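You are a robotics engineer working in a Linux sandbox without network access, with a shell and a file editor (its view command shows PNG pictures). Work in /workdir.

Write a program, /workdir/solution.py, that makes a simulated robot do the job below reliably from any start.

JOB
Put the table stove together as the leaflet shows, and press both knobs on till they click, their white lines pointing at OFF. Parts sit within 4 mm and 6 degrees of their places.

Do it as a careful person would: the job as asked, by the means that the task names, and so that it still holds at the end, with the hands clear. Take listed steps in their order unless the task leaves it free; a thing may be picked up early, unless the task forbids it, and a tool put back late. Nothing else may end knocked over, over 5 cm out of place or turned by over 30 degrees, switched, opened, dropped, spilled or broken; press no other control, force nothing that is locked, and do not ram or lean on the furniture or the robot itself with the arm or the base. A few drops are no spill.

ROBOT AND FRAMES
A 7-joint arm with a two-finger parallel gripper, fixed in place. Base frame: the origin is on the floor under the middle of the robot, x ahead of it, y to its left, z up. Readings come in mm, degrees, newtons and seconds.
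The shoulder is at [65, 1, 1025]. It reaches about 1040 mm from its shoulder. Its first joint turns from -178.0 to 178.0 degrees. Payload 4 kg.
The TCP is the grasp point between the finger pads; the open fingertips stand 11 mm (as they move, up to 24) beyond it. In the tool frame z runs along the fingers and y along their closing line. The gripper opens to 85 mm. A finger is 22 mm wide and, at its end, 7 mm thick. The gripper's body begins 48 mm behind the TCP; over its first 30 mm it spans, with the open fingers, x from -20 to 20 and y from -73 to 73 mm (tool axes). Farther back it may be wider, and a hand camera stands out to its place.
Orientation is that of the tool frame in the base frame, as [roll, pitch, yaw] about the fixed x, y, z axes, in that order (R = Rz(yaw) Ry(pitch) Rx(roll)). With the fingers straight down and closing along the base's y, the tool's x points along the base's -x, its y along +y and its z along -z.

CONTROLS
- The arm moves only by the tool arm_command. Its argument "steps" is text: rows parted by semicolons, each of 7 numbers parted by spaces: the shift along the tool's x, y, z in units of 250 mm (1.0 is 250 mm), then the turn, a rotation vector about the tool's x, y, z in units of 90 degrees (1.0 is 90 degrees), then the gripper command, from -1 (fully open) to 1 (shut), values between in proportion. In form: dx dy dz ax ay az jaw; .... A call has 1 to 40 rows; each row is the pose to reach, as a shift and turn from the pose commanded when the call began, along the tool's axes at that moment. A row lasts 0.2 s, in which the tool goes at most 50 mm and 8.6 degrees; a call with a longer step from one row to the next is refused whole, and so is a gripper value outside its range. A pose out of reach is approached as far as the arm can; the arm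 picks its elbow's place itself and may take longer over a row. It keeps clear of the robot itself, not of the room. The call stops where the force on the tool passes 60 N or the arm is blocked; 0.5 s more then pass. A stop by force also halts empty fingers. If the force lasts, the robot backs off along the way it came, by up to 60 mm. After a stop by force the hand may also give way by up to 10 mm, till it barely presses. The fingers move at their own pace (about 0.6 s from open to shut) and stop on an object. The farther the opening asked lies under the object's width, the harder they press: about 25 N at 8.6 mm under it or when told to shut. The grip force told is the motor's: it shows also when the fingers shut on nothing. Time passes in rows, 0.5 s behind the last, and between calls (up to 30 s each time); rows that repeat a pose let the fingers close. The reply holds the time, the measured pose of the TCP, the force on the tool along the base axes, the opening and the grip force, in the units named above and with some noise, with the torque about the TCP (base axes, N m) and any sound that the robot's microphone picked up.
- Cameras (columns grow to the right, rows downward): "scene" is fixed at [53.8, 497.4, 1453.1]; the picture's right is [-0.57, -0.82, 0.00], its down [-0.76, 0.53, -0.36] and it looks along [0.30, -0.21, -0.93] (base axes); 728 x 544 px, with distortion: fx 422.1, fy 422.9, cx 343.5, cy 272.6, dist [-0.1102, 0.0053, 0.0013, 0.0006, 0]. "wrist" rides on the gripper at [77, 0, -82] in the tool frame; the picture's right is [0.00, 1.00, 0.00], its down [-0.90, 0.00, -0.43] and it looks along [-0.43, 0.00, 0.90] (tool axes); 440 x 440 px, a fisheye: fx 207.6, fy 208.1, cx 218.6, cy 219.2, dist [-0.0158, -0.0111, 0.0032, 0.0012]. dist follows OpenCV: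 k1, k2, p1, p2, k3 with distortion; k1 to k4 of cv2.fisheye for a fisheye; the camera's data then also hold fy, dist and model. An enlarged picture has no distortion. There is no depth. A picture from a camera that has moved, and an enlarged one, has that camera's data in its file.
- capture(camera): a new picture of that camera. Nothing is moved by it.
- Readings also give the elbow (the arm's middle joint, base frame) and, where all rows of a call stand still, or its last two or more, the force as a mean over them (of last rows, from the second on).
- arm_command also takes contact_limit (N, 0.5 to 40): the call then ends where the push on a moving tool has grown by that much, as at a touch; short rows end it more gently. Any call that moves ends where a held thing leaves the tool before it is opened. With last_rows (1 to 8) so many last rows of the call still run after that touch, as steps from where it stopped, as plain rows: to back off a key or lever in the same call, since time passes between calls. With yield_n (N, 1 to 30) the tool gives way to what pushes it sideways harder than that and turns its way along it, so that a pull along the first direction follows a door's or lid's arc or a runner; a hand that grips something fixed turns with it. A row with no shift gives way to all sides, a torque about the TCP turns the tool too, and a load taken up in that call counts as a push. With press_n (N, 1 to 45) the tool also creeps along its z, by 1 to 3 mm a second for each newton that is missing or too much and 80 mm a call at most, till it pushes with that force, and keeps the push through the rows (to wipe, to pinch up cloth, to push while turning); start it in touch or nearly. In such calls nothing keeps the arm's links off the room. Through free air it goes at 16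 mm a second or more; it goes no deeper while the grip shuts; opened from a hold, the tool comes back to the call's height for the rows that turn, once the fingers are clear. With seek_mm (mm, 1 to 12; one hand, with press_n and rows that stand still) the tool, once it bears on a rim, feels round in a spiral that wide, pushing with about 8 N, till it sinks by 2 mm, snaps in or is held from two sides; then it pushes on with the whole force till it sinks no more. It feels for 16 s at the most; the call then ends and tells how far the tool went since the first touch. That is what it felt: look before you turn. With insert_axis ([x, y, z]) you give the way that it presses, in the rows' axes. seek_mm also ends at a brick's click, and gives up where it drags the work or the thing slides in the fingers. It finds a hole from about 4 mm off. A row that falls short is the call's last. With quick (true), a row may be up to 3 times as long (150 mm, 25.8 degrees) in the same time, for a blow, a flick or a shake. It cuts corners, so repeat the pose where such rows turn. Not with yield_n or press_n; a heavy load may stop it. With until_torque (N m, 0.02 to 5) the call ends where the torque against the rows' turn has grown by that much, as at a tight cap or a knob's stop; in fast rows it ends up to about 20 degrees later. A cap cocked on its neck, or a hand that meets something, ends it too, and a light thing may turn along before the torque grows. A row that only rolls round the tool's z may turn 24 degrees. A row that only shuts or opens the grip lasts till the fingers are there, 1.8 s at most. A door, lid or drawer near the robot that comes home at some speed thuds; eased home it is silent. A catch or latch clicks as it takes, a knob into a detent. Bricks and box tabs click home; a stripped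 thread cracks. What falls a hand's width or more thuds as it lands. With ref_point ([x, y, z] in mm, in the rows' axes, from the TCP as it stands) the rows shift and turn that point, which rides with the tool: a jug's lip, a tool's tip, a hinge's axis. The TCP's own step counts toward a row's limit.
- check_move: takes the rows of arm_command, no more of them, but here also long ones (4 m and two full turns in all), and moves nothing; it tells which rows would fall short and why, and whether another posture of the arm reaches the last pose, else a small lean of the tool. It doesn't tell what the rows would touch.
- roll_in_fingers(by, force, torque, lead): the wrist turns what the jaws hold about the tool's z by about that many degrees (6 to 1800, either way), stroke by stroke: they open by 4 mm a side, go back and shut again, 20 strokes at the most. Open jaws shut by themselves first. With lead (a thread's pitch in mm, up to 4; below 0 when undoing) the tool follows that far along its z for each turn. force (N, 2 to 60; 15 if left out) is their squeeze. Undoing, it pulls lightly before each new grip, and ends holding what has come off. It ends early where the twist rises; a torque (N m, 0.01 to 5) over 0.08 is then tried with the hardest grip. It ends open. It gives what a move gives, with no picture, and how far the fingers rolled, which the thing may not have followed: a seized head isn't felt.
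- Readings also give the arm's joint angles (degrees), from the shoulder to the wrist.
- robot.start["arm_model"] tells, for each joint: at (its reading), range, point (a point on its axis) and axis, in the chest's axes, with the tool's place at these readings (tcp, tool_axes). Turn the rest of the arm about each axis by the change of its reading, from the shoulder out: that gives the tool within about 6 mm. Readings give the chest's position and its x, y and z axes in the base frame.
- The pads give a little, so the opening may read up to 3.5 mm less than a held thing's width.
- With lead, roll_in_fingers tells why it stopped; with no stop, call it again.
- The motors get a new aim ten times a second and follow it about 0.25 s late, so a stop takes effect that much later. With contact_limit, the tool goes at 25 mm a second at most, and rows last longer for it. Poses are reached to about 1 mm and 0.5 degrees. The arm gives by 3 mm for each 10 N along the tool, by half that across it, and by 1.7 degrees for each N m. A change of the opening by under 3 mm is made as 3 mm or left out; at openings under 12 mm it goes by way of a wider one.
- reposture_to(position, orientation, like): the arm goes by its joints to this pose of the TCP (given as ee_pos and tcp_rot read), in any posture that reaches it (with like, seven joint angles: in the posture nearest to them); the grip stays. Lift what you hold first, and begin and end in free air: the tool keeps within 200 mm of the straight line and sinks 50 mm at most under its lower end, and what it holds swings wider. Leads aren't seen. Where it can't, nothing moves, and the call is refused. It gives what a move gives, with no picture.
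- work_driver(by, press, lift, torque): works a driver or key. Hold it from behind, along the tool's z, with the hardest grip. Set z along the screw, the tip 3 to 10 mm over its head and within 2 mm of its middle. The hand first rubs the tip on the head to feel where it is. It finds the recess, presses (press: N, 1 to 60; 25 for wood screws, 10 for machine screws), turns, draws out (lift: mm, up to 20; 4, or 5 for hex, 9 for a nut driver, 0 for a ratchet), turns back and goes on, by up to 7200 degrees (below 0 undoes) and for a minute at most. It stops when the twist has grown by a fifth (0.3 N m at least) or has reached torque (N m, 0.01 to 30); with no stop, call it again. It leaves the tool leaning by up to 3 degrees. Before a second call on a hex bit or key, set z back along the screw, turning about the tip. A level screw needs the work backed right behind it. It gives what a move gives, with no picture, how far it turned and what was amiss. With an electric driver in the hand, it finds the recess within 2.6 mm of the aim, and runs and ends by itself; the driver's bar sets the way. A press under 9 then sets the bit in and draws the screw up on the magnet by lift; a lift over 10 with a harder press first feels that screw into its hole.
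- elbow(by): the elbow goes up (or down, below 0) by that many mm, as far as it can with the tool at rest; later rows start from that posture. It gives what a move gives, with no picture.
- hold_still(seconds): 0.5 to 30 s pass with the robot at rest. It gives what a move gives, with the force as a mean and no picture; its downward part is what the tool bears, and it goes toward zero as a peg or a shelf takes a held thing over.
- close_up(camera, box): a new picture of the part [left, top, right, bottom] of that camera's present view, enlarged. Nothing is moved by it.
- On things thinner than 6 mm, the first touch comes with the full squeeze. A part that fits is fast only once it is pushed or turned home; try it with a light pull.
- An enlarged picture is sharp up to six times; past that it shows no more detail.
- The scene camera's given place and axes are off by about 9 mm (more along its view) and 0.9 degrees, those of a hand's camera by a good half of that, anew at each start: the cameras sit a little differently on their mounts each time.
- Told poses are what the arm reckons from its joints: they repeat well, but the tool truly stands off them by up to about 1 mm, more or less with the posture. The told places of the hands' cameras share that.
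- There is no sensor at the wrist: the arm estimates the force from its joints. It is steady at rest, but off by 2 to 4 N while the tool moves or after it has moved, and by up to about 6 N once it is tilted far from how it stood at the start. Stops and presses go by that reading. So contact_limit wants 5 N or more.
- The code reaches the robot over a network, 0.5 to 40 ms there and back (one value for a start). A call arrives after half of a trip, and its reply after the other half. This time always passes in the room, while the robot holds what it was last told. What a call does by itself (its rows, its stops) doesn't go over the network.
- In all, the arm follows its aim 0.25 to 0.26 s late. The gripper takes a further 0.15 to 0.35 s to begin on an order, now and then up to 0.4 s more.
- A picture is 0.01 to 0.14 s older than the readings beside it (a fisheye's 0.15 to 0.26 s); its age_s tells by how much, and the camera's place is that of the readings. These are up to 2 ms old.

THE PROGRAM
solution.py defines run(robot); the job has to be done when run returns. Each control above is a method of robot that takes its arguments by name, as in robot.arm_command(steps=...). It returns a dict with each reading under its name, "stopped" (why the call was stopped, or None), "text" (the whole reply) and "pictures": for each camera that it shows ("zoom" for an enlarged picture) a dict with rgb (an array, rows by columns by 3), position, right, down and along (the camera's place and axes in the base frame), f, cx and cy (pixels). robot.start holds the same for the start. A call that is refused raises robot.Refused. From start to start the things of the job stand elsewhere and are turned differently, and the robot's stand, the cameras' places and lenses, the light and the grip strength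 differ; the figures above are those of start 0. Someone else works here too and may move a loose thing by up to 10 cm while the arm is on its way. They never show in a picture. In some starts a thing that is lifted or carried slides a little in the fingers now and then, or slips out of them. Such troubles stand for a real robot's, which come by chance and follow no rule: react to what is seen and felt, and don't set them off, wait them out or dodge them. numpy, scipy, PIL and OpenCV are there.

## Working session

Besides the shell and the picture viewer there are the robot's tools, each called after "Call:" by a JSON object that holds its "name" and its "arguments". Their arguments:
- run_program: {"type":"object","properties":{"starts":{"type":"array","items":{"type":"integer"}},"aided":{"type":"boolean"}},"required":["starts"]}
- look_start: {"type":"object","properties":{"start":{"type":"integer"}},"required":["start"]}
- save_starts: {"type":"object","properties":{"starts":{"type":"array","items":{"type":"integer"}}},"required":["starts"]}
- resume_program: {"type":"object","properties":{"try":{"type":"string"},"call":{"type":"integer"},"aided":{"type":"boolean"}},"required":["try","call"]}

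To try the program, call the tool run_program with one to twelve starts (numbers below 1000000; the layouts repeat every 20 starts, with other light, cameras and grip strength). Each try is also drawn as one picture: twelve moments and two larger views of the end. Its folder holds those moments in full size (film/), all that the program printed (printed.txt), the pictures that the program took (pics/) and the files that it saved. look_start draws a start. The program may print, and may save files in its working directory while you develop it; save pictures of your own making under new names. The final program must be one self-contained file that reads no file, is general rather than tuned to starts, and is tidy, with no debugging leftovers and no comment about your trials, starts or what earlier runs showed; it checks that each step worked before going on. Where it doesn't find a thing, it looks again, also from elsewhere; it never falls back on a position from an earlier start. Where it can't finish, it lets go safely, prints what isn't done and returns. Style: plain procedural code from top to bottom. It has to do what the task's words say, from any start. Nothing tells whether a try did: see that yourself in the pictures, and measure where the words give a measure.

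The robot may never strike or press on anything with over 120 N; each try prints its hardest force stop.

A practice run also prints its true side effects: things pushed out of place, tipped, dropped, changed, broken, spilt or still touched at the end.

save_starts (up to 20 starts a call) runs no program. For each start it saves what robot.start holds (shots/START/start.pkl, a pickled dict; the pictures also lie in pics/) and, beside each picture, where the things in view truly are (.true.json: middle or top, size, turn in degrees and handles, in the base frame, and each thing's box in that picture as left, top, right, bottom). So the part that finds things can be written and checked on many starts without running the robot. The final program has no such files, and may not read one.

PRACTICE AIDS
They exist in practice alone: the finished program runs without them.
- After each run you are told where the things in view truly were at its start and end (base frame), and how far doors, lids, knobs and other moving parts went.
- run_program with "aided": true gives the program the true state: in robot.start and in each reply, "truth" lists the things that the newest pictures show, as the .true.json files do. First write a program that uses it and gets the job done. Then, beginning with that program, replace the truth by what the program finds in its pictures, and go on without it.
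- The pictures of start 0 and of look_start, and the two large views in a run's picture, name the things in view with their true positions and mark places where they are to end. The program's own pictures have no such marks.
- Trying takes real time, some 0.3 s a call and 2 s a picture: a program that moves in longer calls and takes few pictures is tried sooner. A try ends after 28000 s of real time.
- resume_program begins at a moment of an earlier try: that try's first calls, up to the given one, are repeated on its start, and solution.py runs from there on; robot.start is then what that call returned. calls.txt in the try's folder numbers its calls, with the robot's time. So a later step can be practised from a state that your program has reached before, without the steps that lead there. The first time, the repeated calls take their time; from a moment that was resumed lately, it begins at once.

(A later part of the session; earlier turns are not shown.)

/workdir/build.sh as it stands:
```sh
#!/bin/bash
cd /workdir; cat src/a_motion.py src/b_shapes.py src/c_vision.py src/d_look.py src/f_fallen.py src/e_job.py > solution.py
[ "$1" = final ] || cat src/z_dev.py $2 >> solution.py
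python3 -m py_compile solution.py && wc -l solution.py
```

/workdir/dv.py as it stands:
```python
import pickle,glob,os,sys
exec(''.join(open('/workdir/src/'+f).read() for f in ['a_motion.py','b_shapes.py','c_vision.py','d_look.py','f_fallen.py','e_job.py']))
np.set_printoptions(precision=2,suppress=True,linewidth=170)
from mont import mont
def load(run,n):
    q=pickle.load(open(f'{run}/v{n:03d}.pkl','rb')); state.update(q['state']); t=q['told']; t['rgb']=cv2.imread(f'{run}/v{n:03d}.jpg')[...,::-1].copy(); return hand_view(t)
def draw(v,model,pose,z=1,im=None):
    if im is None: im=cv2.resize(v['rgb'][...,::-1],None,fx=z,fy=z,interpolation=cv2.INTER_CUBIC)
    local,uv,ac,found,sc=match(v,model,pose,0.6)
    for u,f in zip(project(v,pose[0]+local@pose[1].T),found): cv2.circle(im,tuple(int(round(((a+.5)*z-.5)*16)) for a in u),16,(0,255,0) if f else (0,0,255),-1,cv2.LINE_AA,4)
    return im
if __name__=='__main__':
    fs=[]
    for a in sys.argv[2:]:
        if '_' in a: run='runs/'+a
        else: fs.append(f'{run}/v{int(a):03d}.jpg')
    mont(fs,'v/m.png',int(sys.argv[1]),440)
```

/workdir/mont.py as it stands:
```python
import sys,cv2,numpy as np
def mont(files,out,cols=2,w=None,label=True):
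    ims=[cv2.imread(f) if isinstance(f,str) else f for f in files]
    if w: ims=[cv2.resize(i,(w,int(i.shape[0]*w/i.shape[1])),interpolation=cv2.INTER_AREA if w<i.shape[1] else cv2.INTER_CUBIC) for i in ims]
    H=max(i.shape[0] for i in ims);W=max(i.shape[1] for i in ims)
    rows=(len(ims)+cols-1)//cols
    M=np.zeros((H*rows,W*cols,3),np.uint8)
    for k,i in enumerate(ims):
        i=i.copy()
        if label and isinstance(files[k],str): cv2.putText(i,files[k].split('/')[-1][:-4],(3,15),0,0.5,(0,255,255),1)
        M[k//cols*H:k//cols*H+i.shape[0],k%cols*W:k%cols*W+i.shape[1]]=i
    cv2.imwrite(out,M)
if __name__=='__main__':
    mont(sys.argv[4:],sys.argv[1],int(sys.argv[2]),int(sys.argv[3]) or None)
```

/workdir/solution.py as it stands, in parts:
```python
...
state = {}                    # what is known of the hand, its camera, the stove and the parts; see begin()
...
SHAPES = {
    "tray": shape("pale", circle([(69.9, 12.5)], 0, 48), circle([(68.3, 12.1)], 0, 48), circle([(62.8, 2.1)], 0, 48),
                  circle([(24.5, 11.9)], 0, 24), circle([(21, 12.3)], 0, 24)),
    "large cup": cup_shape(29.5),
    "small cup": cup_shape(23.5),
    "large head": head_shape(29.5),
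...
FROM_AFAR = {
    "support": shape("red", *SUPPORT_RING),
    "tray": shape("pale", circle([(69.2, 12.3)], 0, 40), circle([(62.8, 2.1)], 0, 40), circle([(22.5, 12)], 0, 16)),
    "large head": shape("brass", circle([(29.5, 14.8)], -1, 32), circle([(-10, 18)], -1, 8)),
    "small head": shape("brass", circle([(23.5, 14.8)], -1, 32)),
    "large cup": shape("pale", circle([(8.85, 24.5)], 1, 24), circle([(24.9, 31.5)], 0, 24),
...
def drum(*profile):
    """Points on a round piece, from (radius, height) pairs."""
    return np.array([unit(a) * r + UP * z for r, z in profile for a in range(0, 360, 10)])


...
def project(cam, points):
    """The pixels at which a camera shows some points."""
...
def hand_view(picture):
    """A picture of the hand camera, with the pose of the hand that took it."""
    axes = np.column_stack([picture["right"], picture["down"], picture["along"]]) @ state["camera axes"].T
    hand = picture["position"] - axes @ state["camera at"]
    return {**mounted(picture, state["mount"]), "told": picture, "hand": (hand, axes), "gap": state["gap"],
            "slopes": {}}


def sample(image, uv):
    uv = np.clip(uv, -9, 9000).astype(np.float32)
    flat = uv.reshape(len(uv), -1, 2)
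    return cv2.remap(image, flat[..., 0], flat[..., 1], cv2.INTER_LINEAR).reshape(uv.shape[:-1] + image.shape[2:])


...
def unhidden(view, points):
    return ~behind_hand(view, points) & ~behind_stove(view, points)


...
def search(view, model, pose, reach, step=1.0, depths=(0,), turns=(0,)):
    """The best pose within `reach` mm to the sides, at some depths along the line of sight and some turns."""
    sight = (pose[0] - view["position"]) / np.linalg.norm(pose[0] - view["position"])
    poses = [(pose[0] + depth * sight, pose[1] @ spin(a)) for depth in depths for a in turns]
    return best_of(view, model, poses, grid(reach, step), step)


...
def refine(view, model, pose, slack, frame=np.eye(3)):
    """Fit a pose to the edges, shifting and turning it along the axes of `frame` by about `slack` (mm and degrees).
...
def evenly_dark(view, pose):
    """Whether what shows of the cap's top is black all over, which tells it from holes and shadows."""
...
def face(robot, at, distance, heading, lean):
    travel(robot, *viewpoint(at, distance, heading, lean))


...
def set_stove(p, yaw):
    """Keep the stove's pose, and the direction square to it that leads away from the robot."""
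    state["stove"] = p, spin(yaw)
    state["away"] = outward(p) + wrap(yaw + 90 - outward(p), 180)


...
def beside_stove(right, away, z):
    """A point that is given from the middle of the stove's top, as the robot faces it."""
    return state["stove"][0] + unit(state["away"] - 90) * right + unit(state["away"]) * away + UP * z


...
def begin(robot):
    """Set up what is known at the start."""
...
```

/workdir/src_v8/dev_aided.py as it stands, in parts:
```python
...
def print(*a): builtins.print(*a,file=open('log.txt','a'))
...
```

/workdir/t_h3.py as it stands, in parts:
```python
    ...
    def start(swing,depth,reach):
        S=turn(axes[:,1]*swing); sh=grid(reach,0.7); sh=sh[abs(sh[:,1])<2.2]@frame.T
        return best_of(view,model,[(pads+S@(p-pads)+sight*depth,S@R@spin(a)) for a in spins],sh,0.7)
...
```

View /workdir/runs/039_start161/film.png

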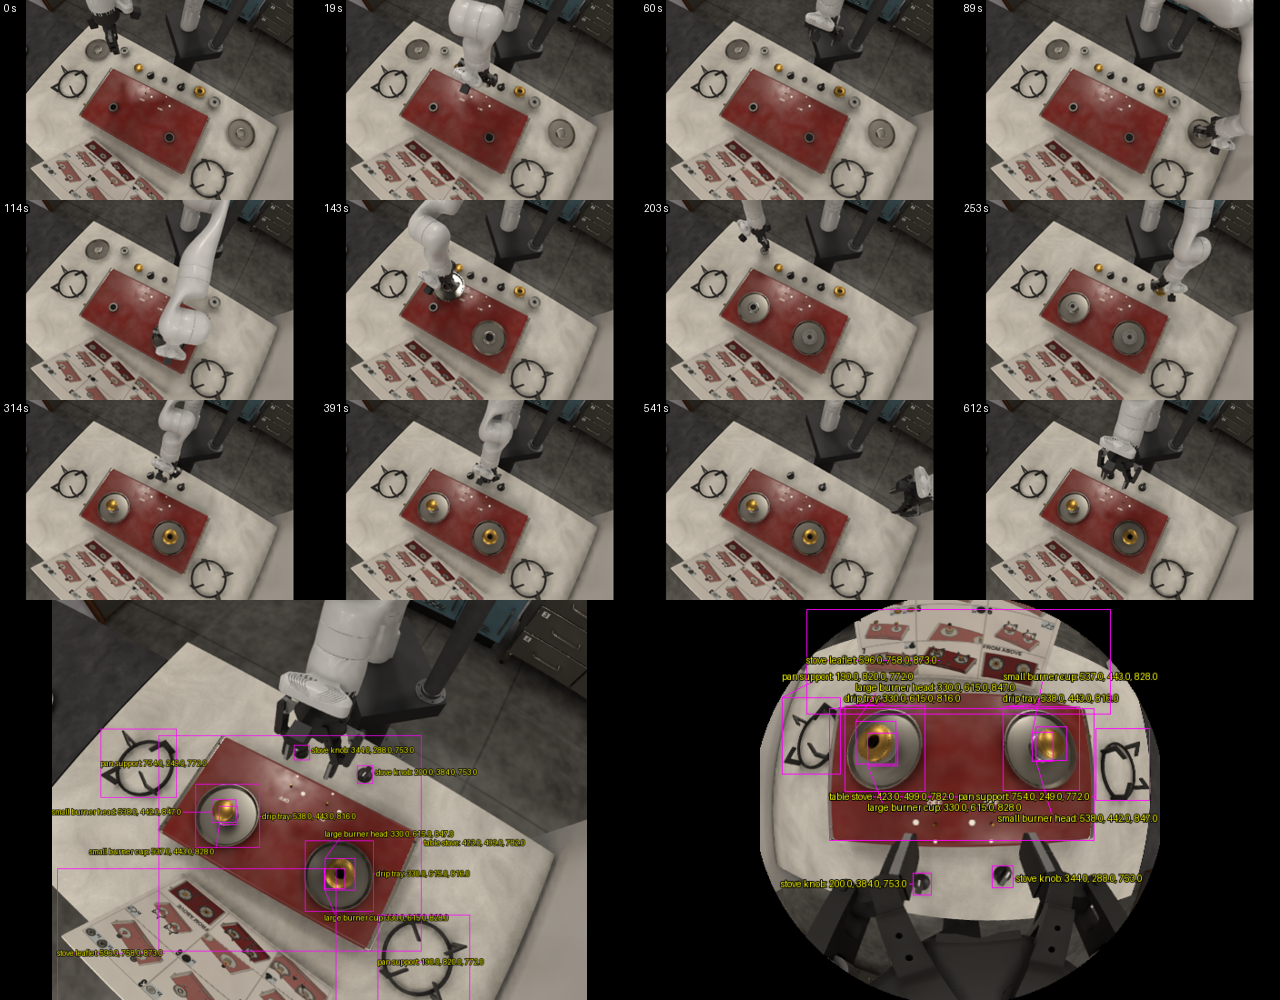

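```bash
cd /workdir; python3 - <<'E'
from mont import mont
import glob
fs=[glob.glob(f'runs/039_start161/pics/{n}_*.png')[0] for n in (310,316,322,323,327,328,332,336,340,350,371,378,379,383,395,402,403,404)]
mont(fs,'v/m.png',6,300)
E
sed -n '268,280p;346,366p' runs/039_start161/calls.txt | tr '\n' ';'
```

```text
268 310.7 s arm_command;269 311.7 s hold_still;270 311.7 s capture;271 312.1 s close_up;272 313.5 s arm_command;273 314.8 s arm_command;274 315.8 s hold_still;275 315.8 s close_up;276 317.8 s arm_command;277 318.5 s arm_command;278 320.2 s arm_command;279 321.7 s arm_command;280 322.7 s hold_still;346 383.9 s arm_command;347 384.6 s arm_command;348 385.3 s arm_command;349 387.2 s arm_command;350 387.9 s arm_command;351 388.6 s arm_command;352 389.3 s arm_command;353 391.0 s arm_command;354 392.5 s arm_command;355 393.5 s hold_still;356 393.5 s close_up;357 395.3 s arm_command;358 397.0 s arm_command;359 398.9 s arm_command;360 400.3 s arm_command;361 401.8 s arm_command;362 402.9 s hold_still;363 402.9 s capture;364 403.6 s close_up;365 403.6 s close_up;366 403.6 s close_up;
```

View /workdir/v/m.png

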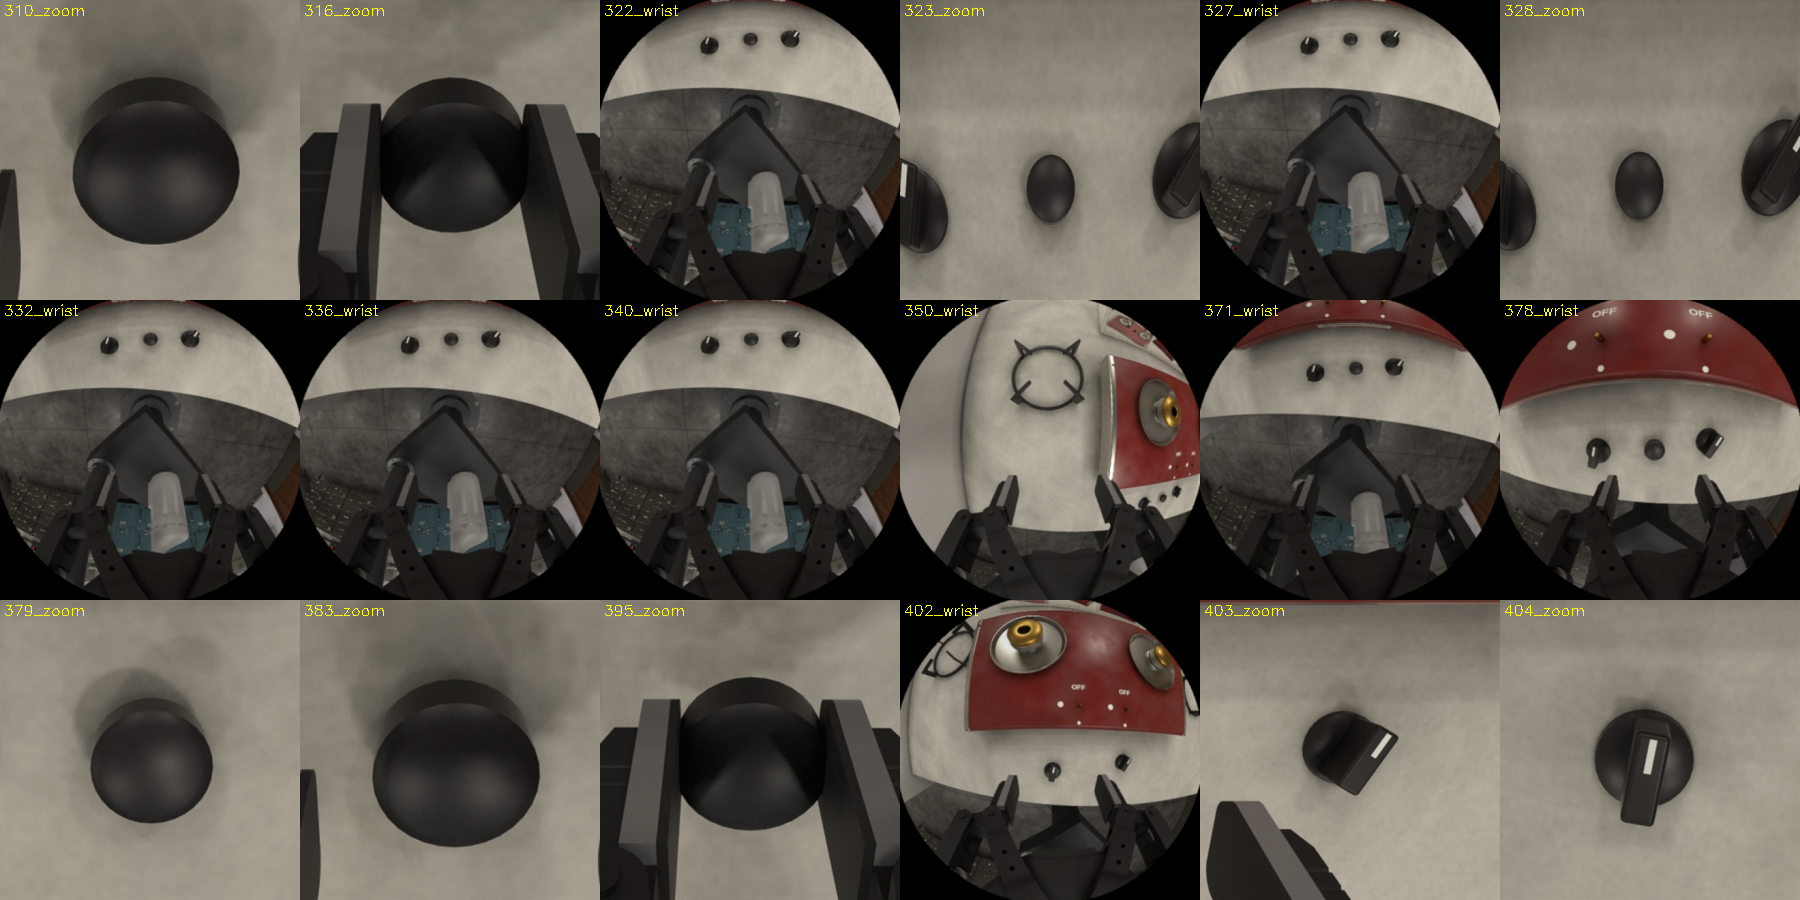

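```bash
cd /workdir; ls runs/039_start161/film | tr '\n' ' '; cp solution.py /tmp/keep.py; python3 - <<'E'
s=open('solution.py').read()
s+='''

def run(robot):
    begin(robot)
    print(robot.start["text"][-300:])
    set_stove(np.array([414.8, 505.9, 810.0]), -40.0)
    ims = []
    for right, away, z, d, twist, lean in ((-120, -135, -60, 230, 0, 45), (120, -135, -60, 230, 0, 45), (-150, -340, -70, 330, 0, -5), (100, -340, -70, 330, 0, -5)):
        face(robot, beside_stove(right, away, z), d, state["away"] + twist, lean)
        for c in ("wrist", "scene"):
            r = robot.capture(camera=c)
            print(c, [(t["name"], t["centre"]) for t in r.get("truth", []) if "cap" in t["name"]])
'''
open('solution.py','w').write(s)
E
```

```text
00_0s.png 01_19s.png 02_60s.png 03_89s.png 04_114s.png 05_143s.png 06_203s.png 07_253s.png 08_314s.png 09_391s.png 10_541s.png 11_612s.png 
```

Call:
{"name": "resume_program", "arguments": {"try": "039_start161", "call": 363, "aided": true}}

```text
start 161: the program ran to its end; ended at 427 s after 21 calls; force stops 0; side effects: none; picture: runs/040_start161/film.png
truly, at the start (base frame, mm): table stove middle [423.0, 499.0, 782.0], turned -40.0 degrees; drip tray middle [-18.0, 665.0, 746.0], turned -177.0 degrees; large burner cup middle [71.0, 495.0, 756.0], turned -31.0 degrees; large burner head middle [122.0, 425.0, 749.0], turned -42.0 degrees; pan support middle [190.0, 820.0, 772.0], turned 51.0 degrees; drip tray middle [604.0, 68.0, 746.0], turned 95.0 degrees; small burner cup middle [454.0, 123.0, 756.0], turned -146.0 degrees; small burner head middle [398.0, 235.0, 749.0], turned -29.0 degrees; pan support middle [754.0, 249.0, 772.0], turned -26.0 degrees; simmer cap middle [279.0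, 329.0, 749.0], turned -105.0 degrees; stove knob middle [206.0, 382.0, 753.0], turned -58.0 degrees; stove knob middle [344.0, 288.0, 753.0], turned -70.0 degrees
truly, at the end (base frame, mm): table stove middle [423.0, 499.0, 782.0], turned -40.0 degrees; drip tray middle [330.0, 615.0, 816.0], turned -176.0 degrees; large burner cup middle [330.0, 615.0, 828.0], turned -60.0 degrees; large burner head middle [330.0, 615.0, 847.0], turned -56.0 degrees; pan support middle [190.0, 820.0, 772.0], turned 51.0 degrees; drip tray middle [538.0, 443.0, 816.0], turned 139.0 degrees; small burner cup middle [537.0, 443.0, 828.0], turned -124.0 degrees; small burner head middle [538.0, 442.0, 847.0], turned -21.0 degrees; pan support middle [754.0, 249.0, 772.0], turned -26.0 degrees; stove knob middle [200.0, 384.0, 753.0], turned -50.0 degrees; stove knob middle [344.0, 288.0, 753.0], turned -70.0 degrees
taken
wrist [('simmer cap', [107.0, 162.0, 58.0])]
scene []
wrist []
scene []
wrist []
scene []
wrist []
scene []
```

```bash
cd /workdir; cp solution_039.py solution.py; cat > t28.py <<'E'
exec(open("dv.py").read().split("if __name__")[0])
import json
def pic(f):
    d={k:(np.array(x) if isinstance(x,list) else x) for k,x in json.load(open(f[:-4]+'.json')).items()}; d['rgb']=cv2.imread(f)[...,::-1].copy(); return d
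load('runs/038_start157',60); state['mount']=np.zeros(6); state['gap']=85; set_stove(np.array([414.8,505.9,810.]),-40.)
ims=[]
for n in (323,328,333,337,341,372):
    v=hand_view(pic(f'runs/039_start161/pics/{n}_zoom.png'))
    pose=search(v,FROM_AFAR['cap'],(np.array([279,329,740.]),np.eye(3)),30,1.0)
    p2=search(v,SHAPES['cap'],pose,3,0.7); p2,q=refine(v,SHAPES['cap'],p2,(4,4,.1,0,0,0))
    def shades(*profile):
        points = p2[0] + drum(*profile) @ p2[1].T
        return sample(v["rgb"], project(v, points))[unhidden(v, points), 0]
    top,around=shades((3,18),(7,18),(11,18)),shades((19,12))
    print(n,p2[0],round(q,2),evenly_dark(v,p2),np.percentile(top,(10,50,90)),np.median(around),v['position'],v['along'])
    ims.append(draw(v,SHAPES['cap'],p2))
mont(ims,'v/m.png',6,300)
E
python3 t28.py
```

```text
323 [282.01 328.96 739.99] 0.84 True [38.  43.  61.3] 135.0 [ 247.5  291.6 1049.3] [-0.37 -0.44 -0.82]
328 [281.98 328.94 739.99] 0.88 True [35.7 41.5 58. ] 128.5 [ 247.5  291.6 1049.3] [-0.37 -0.44 -0.81]
333 [278.8 328.8 740. ] 0.0 False [0. 0. 0.] 0.0 [ 247.5  291.6 1049.3] [-0.37 -0.44 -0.81]
337 [281.67 329.03 739.99] 0.91 True [36.  42.  59.6] 132.0 [ 246.6  292.2 1049.1] [-0.37 -0.45 -0.81]
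341 [281.63 329.   739.99] 0.86 True [34. 39. 55.] 123.0 [ 246.6  292.2 1049.1] [-0.37 -0.45 -0.81]
372 [281.26 328.27 740.02] 1.0 True [38. 45. 60.] 131.5 [ 263.9  326.8 1048.8] [-0.33 -0.39 -0.86]
```

View /workdir/v/m.png

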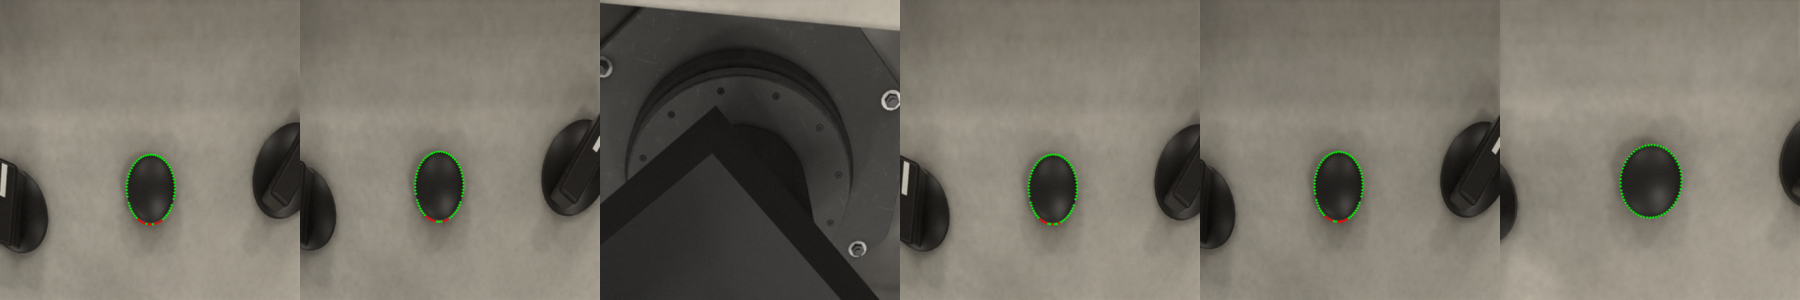

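```bash
cd /workdir; ./build.sh final; cmp solution.py solution_039.py && cmp solution.py runs/039_start160/solution.py && echo "same file as run 039"
```

```text
1529 solution.py
same file as run 039
```

Call:
{"name": "run_program", "arguments": {"starts": [172,173,174,175,176,177,178,179,180,181]}}

```text
start 172: the program ran to its end; ended at 519 s after 456 calls; force stops 0; side effects: none; picture: runs/041_start172/film.png
truly, at the start (base frame, mm): table stove middle [499.0, 455.0, 782.0], turned -49.0 degrees; drip tray middle [57.0, 621.0, 746.0], turned -34.0 degrees; large burner cup middle [138.0, 499.0, 756.0], turned -47.0 degrees; large burner head middle [205.0, 414.0, 749.0], turned -39.0 degrees; pan support middle [241.0, 772.0, 772.0], turned 70.0 degrees; drip tray middle [694.0, 51.0, 746.0], turned 137.0 degrees; small burner cup middle [516.0, 137.0, 756.0], turned -40.0 degrees; small burner head middle [455.0, 195.0, 749.0], turned 175.0 degrees; pan support middle [829.0, 239.0, 772.0], turned 129.0 degrees; simmer cap middle [261.0, 361.0, 749.0], turned 67.0 degrees; stove knob middle [334.0, 338.0, 753.0], turned 15.0 degrees; stove knob middle [361.0, 239.0, 753.0], turned -71.0 degrees
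truly, at the end (base frame, mm): table stove middle [499.0, 455.0, 782.0], turned -49.0 degrees; drip tray middle [427.0, 586.0, 816.0], turned -62.0 degrees; large burner cup middle [427.0, 586.0, 828.0], turned -74.0 degrees; large burner head middle [427.0, 586.0, 847.0], turned -51.0 degrees; pan support middle [427.0, 586.0, 842.0], turned 40.0 degrees; drip tray middle [603.0, 381.0, 816.0], turned 146.0 degrees; small burner cup middle [603.0, 381.0, 828.0], turned -31.0 degrees; small burner head middle [602.0, 381.0, 847.0], turned -175.0 degrees; pan support middle [603.0, 381.0, 842.0], turned 130.0 degrees; simmer cap middle [427.0, 587.0, 858.0], turned 69.0 degrees; stove knob middle [390.0, 436.0, 824.0], turned -49.0 degrees; stove knob middle [449.0, 368.0, 824.0], turned -49.0 degrees; stove leaflet middle [723.0, 645.0, 873.0], turned -38.0 degrees
The stove is put together, with both knobs at OFF.

start 173: the program ran to its end; ended at 546 s after 485 calls; force stops 0; side effects: none; picture: runs/041_start173/film.png
truly, at the start (base frame, mm): table stove middle [512.0, 482.0, 782.0], turned -42.0 degrees; drip tray middle [59.0, 645.0, 746.0], turned -82.0 degrees; large burner cup middle [166.0, 502.0, 756.0], turned -42.0 degrees; large burner head middle [240.0, 442.0, 749.0], turned -121.0 degrees; pan support middle [305.0, 848.0, 772.0], turned 22.0 degrees; drip tray middle [731.0, 87.0, 746.0], turned 104.0 degrees; small burner cup middle [525.0, 169.0, 756.0], turned -57.0 degrees; small burner head middle [464.0, 238.0, 749.0], turned 156.0 degrees; pan support middle [895.0, 242.0, 772.0], turned 162.0 degrees; simmer cap middle [286.0, 396.0, 749.0], turned -43.0 degrees; stove knob middle [338.0, 338.0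, 753.0], turned -36.0 degrees; stove knob middle [415.0, 295.0, 753.0], turned -85.0 degrees
truly, at the end (base frame, mm): table stove middle [512.0, 482.0, 782.0], turned -42.0 degrees; drip tray middle [423.0, 603.0, 816.0], turned -101.0 degrees; large burner cup middle [422.0, 602.0, 828.0], turned -61.0 degrees; large burner head middle [422.0, 602.0, 847.0], turned -122.0 degrees; pan support middle [423.0, 602.0, 842.0], turned 48.0 degrees; drip tray middle [625.0, 422.0, 816.0], turned 138.0 degrees; small burner cup middle [625.0, 423.0, 828.0], turned -42.0 degrees; small burner head middle [625.0, 423.0, 847.0], turned 159.0 degrees; pan support middle [624.0, 423.0, 842.0], turned 138.0 degrees; simmer cap middle [422.0, 602.0, 858.0], turned -47.0 degrees; stove knob middle [407.0, 448.0, 824.0], turned -42.0 degrees; stove knob middle [474.0, 388.0, 824.0], turned -42.0 degrees
The stove is put together, with both knobs at OFF.

start 174: the program ran to its end; ended at 579 s after 471 calls; force stops 0; side effects: none; picture: runs/041_start174/film.png
truly, at the start (base frame, mm): table stove middle [449.0, 584.0, 782.0], turned -44.0 degrees; drip tray middle [-20.0, 711.0, 746.0], turned -119.0 degrees; large burner cup middle [124.0, 550.0, 756.0], turned -142.0 degrees; large burner head middle [245.0, 485.0, 749.0], turned -50.0 degrees; pan support middle [165.0, 872.0, 772.0], turned -115.0 degrees; drip tray middle [710.0, 114.0, 746.0], turned -149.0 degrees; small burner cup middle [498.0, 228.0, 756.0], turned -157.0 degrees; small burner head middle [602.0, 250.0, 749.0], turned -14.0 degrees; pan support middle [886.0, 324.0, 772.0], turned 96.0 degrees; simmer cap middle [93.0, 612.0, 749.0], turned 56.0 degrees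; stove knob middle [377.0, 403.0, 753.0], turned 127.0 degrees; stove knob middle [396.0, 287.0, 753.0], turned 155.0 degrees
truly, at the end (base frame, mm): table stove middle [449.0, 584.0, 782.0], turned -44.0 degrees; drip tray middle [365.0, 706.0, 816.0], turned -140.0 degrees; large burner cup middle [365.0, 706.0, 828.0], turned -152.0 degrees; large burner head middle [365.0, 707.0, 847.0], turned -59.0 degrees; pan support middle [365.0, 707.0, 842.0], turned -134.0 degrees; drip tray middle [560.0, 520.0, 816.0], turned -119.0 degrees; small burner cup middle [560.0, 520.0, 828.0], turned -142.0 degrees; small burner head middle [560.0, 521.0, 847.0], turned 0.0 degrees; pan support middle [561.0, 519.0, 842.0], turned 46.0 degrees; simmer cap middle [365.0, 707.0, 858.0], turned 32.0 degrees; stove knob middle [343.0, 553.0, 824.0], turned -44.0 degrees; stove knob middle [408.0, 491.0, 824.0], turned -44.0 degrees
The stove is put together, with both knobs at OFF.

start 175: the program ran to its end; ended at 497 s after 444 calls; force stops 0; side effects: none; picture: runs/041_start175/film.png
truly, at the start (base frame, mm): table stove middle [529.0, 460.0, 782.0], turned -43.0 degrees; drip tray middle [92.0, 587.0, 746.0], turned 26.0 degrees; large burner cup middle [206.0, 443.0, 756.0], turned 36.0 degrees; large burner head middle [249.0, 376.0, 749.0], turned -45.0 degrees; pan support middle [297.0, 865.0, 772.0], turned -141.0 degrees; drip tray middle [704.0, 94.0, 746.0], turned 47.0 degrees; small burner cup middle [440.0, 147.0, 756.0], turned -39.0 degrees; small burner head middle [510.0, 184.0, 749.0], turned -68.0 degrees; pan support middle [875.0, 217.0, 772.0], turned -38.0 degrees; simmer cap middle [355.0, 352.0,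 749.0], turned -22.0 degrees; stove knob middle [303.0, 310.0, 753.0], turned -143.0 degrees; stove knob middle [374.0, 228.0, 753.0], turned -70.0 degrees
truly, at the end (base frame, mm): table stove middle [529.0, 460.0, 782.0], turned -43.0 degrees; drip tray middle [444.0, 581.0, 816.0], turned -10.0 degrees; large burner cup middle [444.0, 581.0, 828.0], turned 16.0 degrees; large burner head middle [444.0, 581.0, 847.0], turned -50.0 degrees; pan support middle [443.0, 581.0, 842.0], turned -133.0 degrees; drip tray middle [642.0, 397.0, 816.0], turned 79.0 degrees; small burner cup middle [641.0, 397.0, 828.0], turned -22.0 degrees; small burner head middle [641.0, 397.0, 847.0], turned -51.0 degrees; pan support middle [641.0, 397.0, 842.0], turned -43.0 degrees; simmer cap middle [444.0, 582.0, 858.0], turned -12.0 degrees; stove knob middle [424.0, 428.0, 824.0], turned -43.0 degrees; stove knob middle [489.0, 367.0, 824.0], turned -43.0 degrees; stove leaflet middle [676.0, 692.0, 873.0], turned -48.0 degrees
The stove is put together, with both knobs at OFF.

start 176: the program ran to its end; ended at 542 s after 470 calls; force stops 0; side effects: none; picture: runs/041_start176/film.png
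truly, at the start (base frame, mm): table stove middle [413.0, 507.0, 782.0], turned -52.0 degrees; drip tray middle [-58.0, 679.0, 746.0], turned -157.0 degrees; large burner cup middle [109.0, 475.0, 756.0], turned -178.0 degrees; large burner head middle [175.0, 381.0, 749.0], turned -161.0 degrees; pan support middle [123.0, 804.0, 772.0], turned 33.0 degrees; drip tray middle [691.0, 82.0, 746.0], turned 39.0 degrees; small burner cup middle [383.0, 134.0, 756.0], turned 141.0 degrees; small burner head middle [459.0, 154.0, 749.0], turned 51.0 degrees; pan support middle [800.0, 238.0, 772.0], turned 131.0 degrees; simmer cap middle [400.0, 221.0, 749.0], turned -104.0 degrees; stove knob middle [246.0, 303.0, 753.0], turned -35.0 degrees; stove knob middle [270.0, 224.0, 753.0], turned 49.0 degrees
truly, at the end (base frame, mm): table stove middle [413.0, 507.0, 782.0], turned -52.0 degrees; drip tray middle [348.0, 640.0, 816.0], turned 174.0 degrees; large burner cup middle [349.0, 641.0, 828.0], turned 165.0 degrees; large burner head middle [349.0, 641.0, 847.0], turned -162.0 degrees; pan support middle [349.0, 640.0, 842.0], turned 38.0 degrees; drip tray middle [513.0, 426.0, 816.0], turned 60.0 degrees; small burner cup middle [513.0, 426.0, 828.0], turned 162.0 degrees; small burner head middle [514.0, 425.0, 847.0], turned 57.0 degrees; pan support middle [513.0, 426.0, 842.0], turned -142.0 degrees; simmer cap middle [350.0, 641.0, 858.0], turned -77.0 degrees; stove knob middle [304.0, 493.0, 824.0], turned -52.0 degrees; stove knob middle [359.0, 422.0, 824.0], turned -52.0 degrees; stove leaflet middle [617.0, 731.0, 873.0], turned -44.0 degrees
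The stove is put together, with both knobs at OFF.

start 177: the program ran to its end; ended at 502 s after 443 calls; force stops 0; side effects: none; picture: runs/041_start177/film.png
truly, at the start (base frame, mm): table stove middle [484.0, 368.0, 782.0], turned -44.0 degrees; drip tray middle [94.0, 546.0, 746.0], turned 48.0 degrees; large burner cup middle [140.0, 394.0, 756.0], turned -56.0 degrees; large burner head middle [220.0, 307.0, 749.0], turned -146.0 degrees; pan support middle [265.0, 695.0, 772.0], turned 130.0 degrees; drip tray middle [670.0, 23.0, 746.0], turned 59.0 degrees; small burner cup middle [498.0, 68.0, 756.0], turned -62.0 degrees; small burner head middle [452.0, 130.0, 749.0], turned 149.0 degrees; pan support middle [881.0, 173.0, 772.0], turned -159.0 degrees; simmer cap middle [349.0, 230.0, 749.0], turned -130.0 degrees; stove knob middle [282.0, 253.0, 753.0], turned -127.0 degrees; stove knob middle [357.0, 136.0, 753.0], turned 9.0 degrees
truly, at the end (base frame, mm): table stove middle [484.0, 368.0, 782.0], turned -44.0 degrees; drip tray middle [400.0, 491.0, 816.0], turned 42.0 degrees; large burner cup middle [400.0, 491.0, 828.0], turned -77.0 degrees; large burner head middle [400.0, 491.0, 847.0], turned -150.0 degrees; pan support middle [400.0, 490.0, 842.0], turned 136.0 degrees; drip tray middle [595.0, 304.0, 816.0], turned 88.0 degrees; small burner cup middle [595.0, 304.0, 828.0], turned -49.0 degrees; small burner head middle [595.0, 304.0, 847.0], turned 148.0 degrees; pan support middle [595.0, 303.0, 842.0], turned -134.0 degrees; simmer cap middle [400.0, 491.0, 858.0], turned -121.0 degrees; stove knob middle [378.0, 338.0, 824.0], turned -44.0 degrees; stove knob middle [443.0, 276.0,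 824.0], turned -44.0 degrees
The stove is put together, with both knobs at OFF.

start 178: the program ran to its end; ended at 527 s after 461 calls; force stops 0; side effects: none; picture: runs/041_start178/film.png
truly, at the start (base frame, mm): table stove middle [420.0, 418.0, 782.0], turned -47.0 degrees; drip tray middle [-61.0, 665.0, 746.0], turned 123.0 degrees; large burner cup middle [32.0, 510.0, 756.0], turned -43.0 degrees; large burner head middle [133.0, 408.0, 749.0], turned -37.0 degrees; pan support middle [157.0, 821.0, 772.0], turned 33.0 degrees; drip tray middle [602.0, 11.0, 746.0], turned -57.0 degrees; small burner cup middle [486.0, 88.0, 756.0], turned 43.0 degrees; small burner head middle [382.0, 167.0, 749.0], turned 32.0 degrees; pan support middle [757.0, 184.0, 772.0], turned 122.0 degrees; simmer cap middle [184.0, 338.0, 749.0], turned -44.0 degrees; stove knob middle [244.0, 308.0, 753.0], turned -24.0 degrees; stove knob middle [313.0, 250.0, 753.0], turned -67.0 degrees
truly, at the end (base frame, mm): table stove middle [420.0, 418.0, 782.0], turned -47.0 degrees; drip tray middle [344.0, 546.0, 816.0], turned 128.0 degrees; large burner cup middle [344.0, 546.0, 828.0], turned -69.0 degrees; large burner head middle [344.0, 546.0, 847.0], turned -45.0 degrees; pan support middle [344.0, 546.0, 842.0], turned 43.0 degrees; drip tray middle [527.0, 347.0, 816.0], turned -48.0 degrees; small burner cup middle [527.0, 347.0, 828.0], turned 37.0 degrees; small burner head middle [527.0, 347.0, 847.0], turned 42.0 degrees; pan support middle [527.0, 347.0, 842.0], turned 132.0 degrees; simmer cap middle [344.0, 547.0, 858.0], turned -54.0 degrees; stove knob middle [313.0, 395.0, 824.0], turned -48.0 degrees; stove knob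 middle [373.0, 329.0, 824.0], turned -47.0 degrees; stove leaflet middle [531.0, 678.0, 873.0], turned -46.0 degrees
The stove is put together, with both knobs at OFF.

start 179: the program ran to its end; ended at 536 s after 466 calls; force stops 0; side effects: none; picture: runs/041_start179/film.png
truly, at the start (base frame, mm): table stove middle [462.0, 504.0, 782.0], turned -51.0 degrees; drip tray middle [-36.0, 706.0, 746.0], turned 99.0 degrees; large burner cup middle [96.0, 626.0, 756.0], turned -151.0 degrees; large burner head middle [160.0, 461.0, 749.0], turned -5.0 degrees; pan support middle [179.0, 850.0, 772.0], turned -80.0 degrees; drip tray middle [672.0, 89.0, 746.0], turned 98.0 degrees; small burner cup middle [483.0, 139.0, 756.0], turned -24.0 degrees; small burner head middle [371.0, 207.0, 749.0], turned -174.0 degrees; pan support middle [853.0, 313.0, 772.0], turned 1.0 degrees; simmer cap middle [204.0, 391.0, 749.0], turned -48.0 degrees; stove knob middle [279.0, 349.0, 753.0], turned -57.0 degrees; stove knob middle [329.0, 287.0, 753.0], turned 138.0 degrees
truly, at the end (base frame, mm): table stove middle [462.0, 504.0, 782.0], turned -51.0 degrees; drip tray middle [393.0, 636.0, 816.0], turned 92.0 degrees; large burner cup middle [393.0, 636.0, 828.0], turned -172.0 degrees; large burner head middle [393.0, 636.0, 847.0], turned -26.0 degrees; pan support middle [393.0, 636.0, 842.0], turned -51.0 degrees; drip tray middle [564.0, 427.0, 816.0], turned 114.0 degrees; small burner cup middle [564.0, 426.0, 828.0], turned -8.0 degrees; small burner head middle [564.0, 427.0, 847.0], turned -161.0 degrees; pan support middle [565.0, 427.0, 842.0], turned 39.0 degrees; simmer cap middle [393.0, 637.0, 858.0], turned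 -55.0 degrees; stove knob middle [353.0, 487.0, 824.0], turned -51.0 degrees; stove knob middle [410.0, 417.0, 824.0], turned -51.0 degrees; stove leaflet middle [604.0, 808.0, 873.0], turned -40.0 degrees
The stove is put together, with both knobs at OFF.

start 180: the program ran to its end; ended at 526 s after 453 calls; force stops 0; side effects: none; picture: runs/041_start180/film.png
truly, at the start (base frame, mm): table stove middle [508.0, 479.0, 782.0], turned -46.0 degrees; drip tray middle [117.0, 695.0, 746.0], turned -61.0 degrees; large burner cup middle [173.0, 529.0, 756.0], turned 41.0 degrees; large burner head middle [257.0, 424.0, 749.0], turned -8.0 degrees; pan support middle [256.0, 853.0, 772.0], turned 63.0 degrees; drip tray middle [677.0, 94.0, 746.0], turned 42.0 degrees; small burner cup middle [504.0, 183.0, 756.0], turned 35.0 degrees; small burner head middle [433.0, 224.0, 749.0], turned -37.0 degrees; pan support middle [908.0, 300.0, 772.0], turned 52.0 degrees; simmer cap middle [286.0, 691.0, 749.0], turned -103.0 degrees; stove knob middle [328.0, 349.0, 753.0], turned 32.0 degrees; stove knob middle [393.0, 293.0, 753.0], turned 82.0 degrees
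truly, at the end (base frame, mm): table stove middle [508.0, 479.0, 782.0], turned -46.0 degrees; drip tray middle [427.0, 605.0, 816.0], turned -92.0 degrees; large burner cup middle [427.0, 605.0, 828.0], turned 25.0 degrees; large burner head middle [427.0, 604.0, 847.0], turned -10.0 degrees; pan support middle [427.0, 605.0, 842.0], turned 45.0 degrees; drip tray middle [616.0, 412.0, 816.0], turned 64.0 degrees; small burner cup middle [616.0, 412.0, 828.0], turned 42.0 degrees; small burner head middle [617.0, 412.0, 847.0], turned -30.0 degrees; pan support middle [616.0, 412.0, 842.0], turned 44.0 degrees; simmer cap middle [427.0, 604.0, 858.0], turned -178.0 degrees; stove knob middle [401.0, 453.0, 824.0], turned -46.0 degrees; stove knob middle [464.0, 388.0, 824.0], turned -46.0 degrees; stove leaflet middle [765.0, 670.0, 873.0], turned -48.0 degrees
The stove is put together, with both knobs at OFF.

start 181: the program ran to its end; ended at 702 s after 608 calls; force stops 0; side effects: none; picture: runs/041_start181/film.png
truly, at the start (base frame, mm): table stove middle [423.0, 499.0, 782.0], turned -40.0 degrees; drip tray middle [-18.0, 665.0, 746.0], turned -177.0 degrees; large burner cup middle [71.0, 495.0, 756.0], turned -31.0 degrees; large burner head middle [122.0, 425.0, 749.0], turned -42.0 degrees; pan support middle [190.0, 820.0, 772.0], turned 51.0 degrees; drip tray middle [604.0, 68.0, 746.0], turned 95.0 degrees; small burner cup middle [454.0, 123.0, 756.0], turned -146.0 degrees; small burner head middle [398.0, 235.0, 749.0], turned -29.0 degrees; pan support middle [754.0, 249.0, 772.0], turned -26.0 degrees; simmer cap middle [279.0, 329.0, 749.0], turned -105.0 degrees; stove knob middle [206.0, 382.0,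 753.0], turned -58.0 degrees; stove knob middle [344.0, 288.0, 753.0], turned -70.0 degrees
truly, at the end (base frame, mm): table stove middle [423.0, 499.0, 782.0], turned -40.0 degrees; drip tray middle [330.0, 615.0, 816.0], turned -175.0 degrees; large burner cup middle [330.0, 616.0, 828.0], turned -60.0 degrees; large burner head middle [330.0, 616.0, 847.0], turned -55.0 degrees; pan support middle [330.0, 616.0, 842.0], turned 50.0 degrees; drip tray middle [538.0, 443.0, 816.0], turned 134.0 degrees; small burner cup middle [538.0, 443.0, 828.0], turned -127.0 degrees; small burner head middle [537.0, 443.0, 847.0], turned -21.0 degrees; pan support middle [538.0, 444.0, 842.0], turned -39.0 degrees; simmer cap middle [330.0, 616.0, 858.0], turned -13.0 degrees; stove knob middle [319.0, 462.0, 824.0], turned -40.0 degrees; stove knob middle [389.0, 404.0, 824.0], turned -40.0 degrees; stove leaflet middle [596.0, 758.0, 873.0], turned -47.0 degrees
The stove is put together, with both knobs at OFF.
```

```bash
cd /workdir; cmp solution.py solution_039.py && echo same; wc -l solution.py; ls runs | tail -25; ls runs/041_start181 runs/039_start166; cat runs/041_start181/printed.txt runs/039_start166/printed.txt
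```

```text
same
1529 solution.py
038_start158
038_start159
039_start160
039_start161
039_start162
039_start163
039_start164
039_start165
039_start166
039_start167
039_start168
039_start169
039_start170
039_start171
040_start161
041_start172
041_start173
041_start174
041_start175
041_start176
041_start177
041_start178
041_start179
041_start180
041_start181
runs/039_start166:
calls.txt
film
film.png
pics
printed.txt
solution.py

runs/041_start181:
calls.txt
film
film.png
pics
printed.txt
solution.py
The stove is put together, with both knobs at OFF.
The stove is put together, with both knobs at OFF.
```

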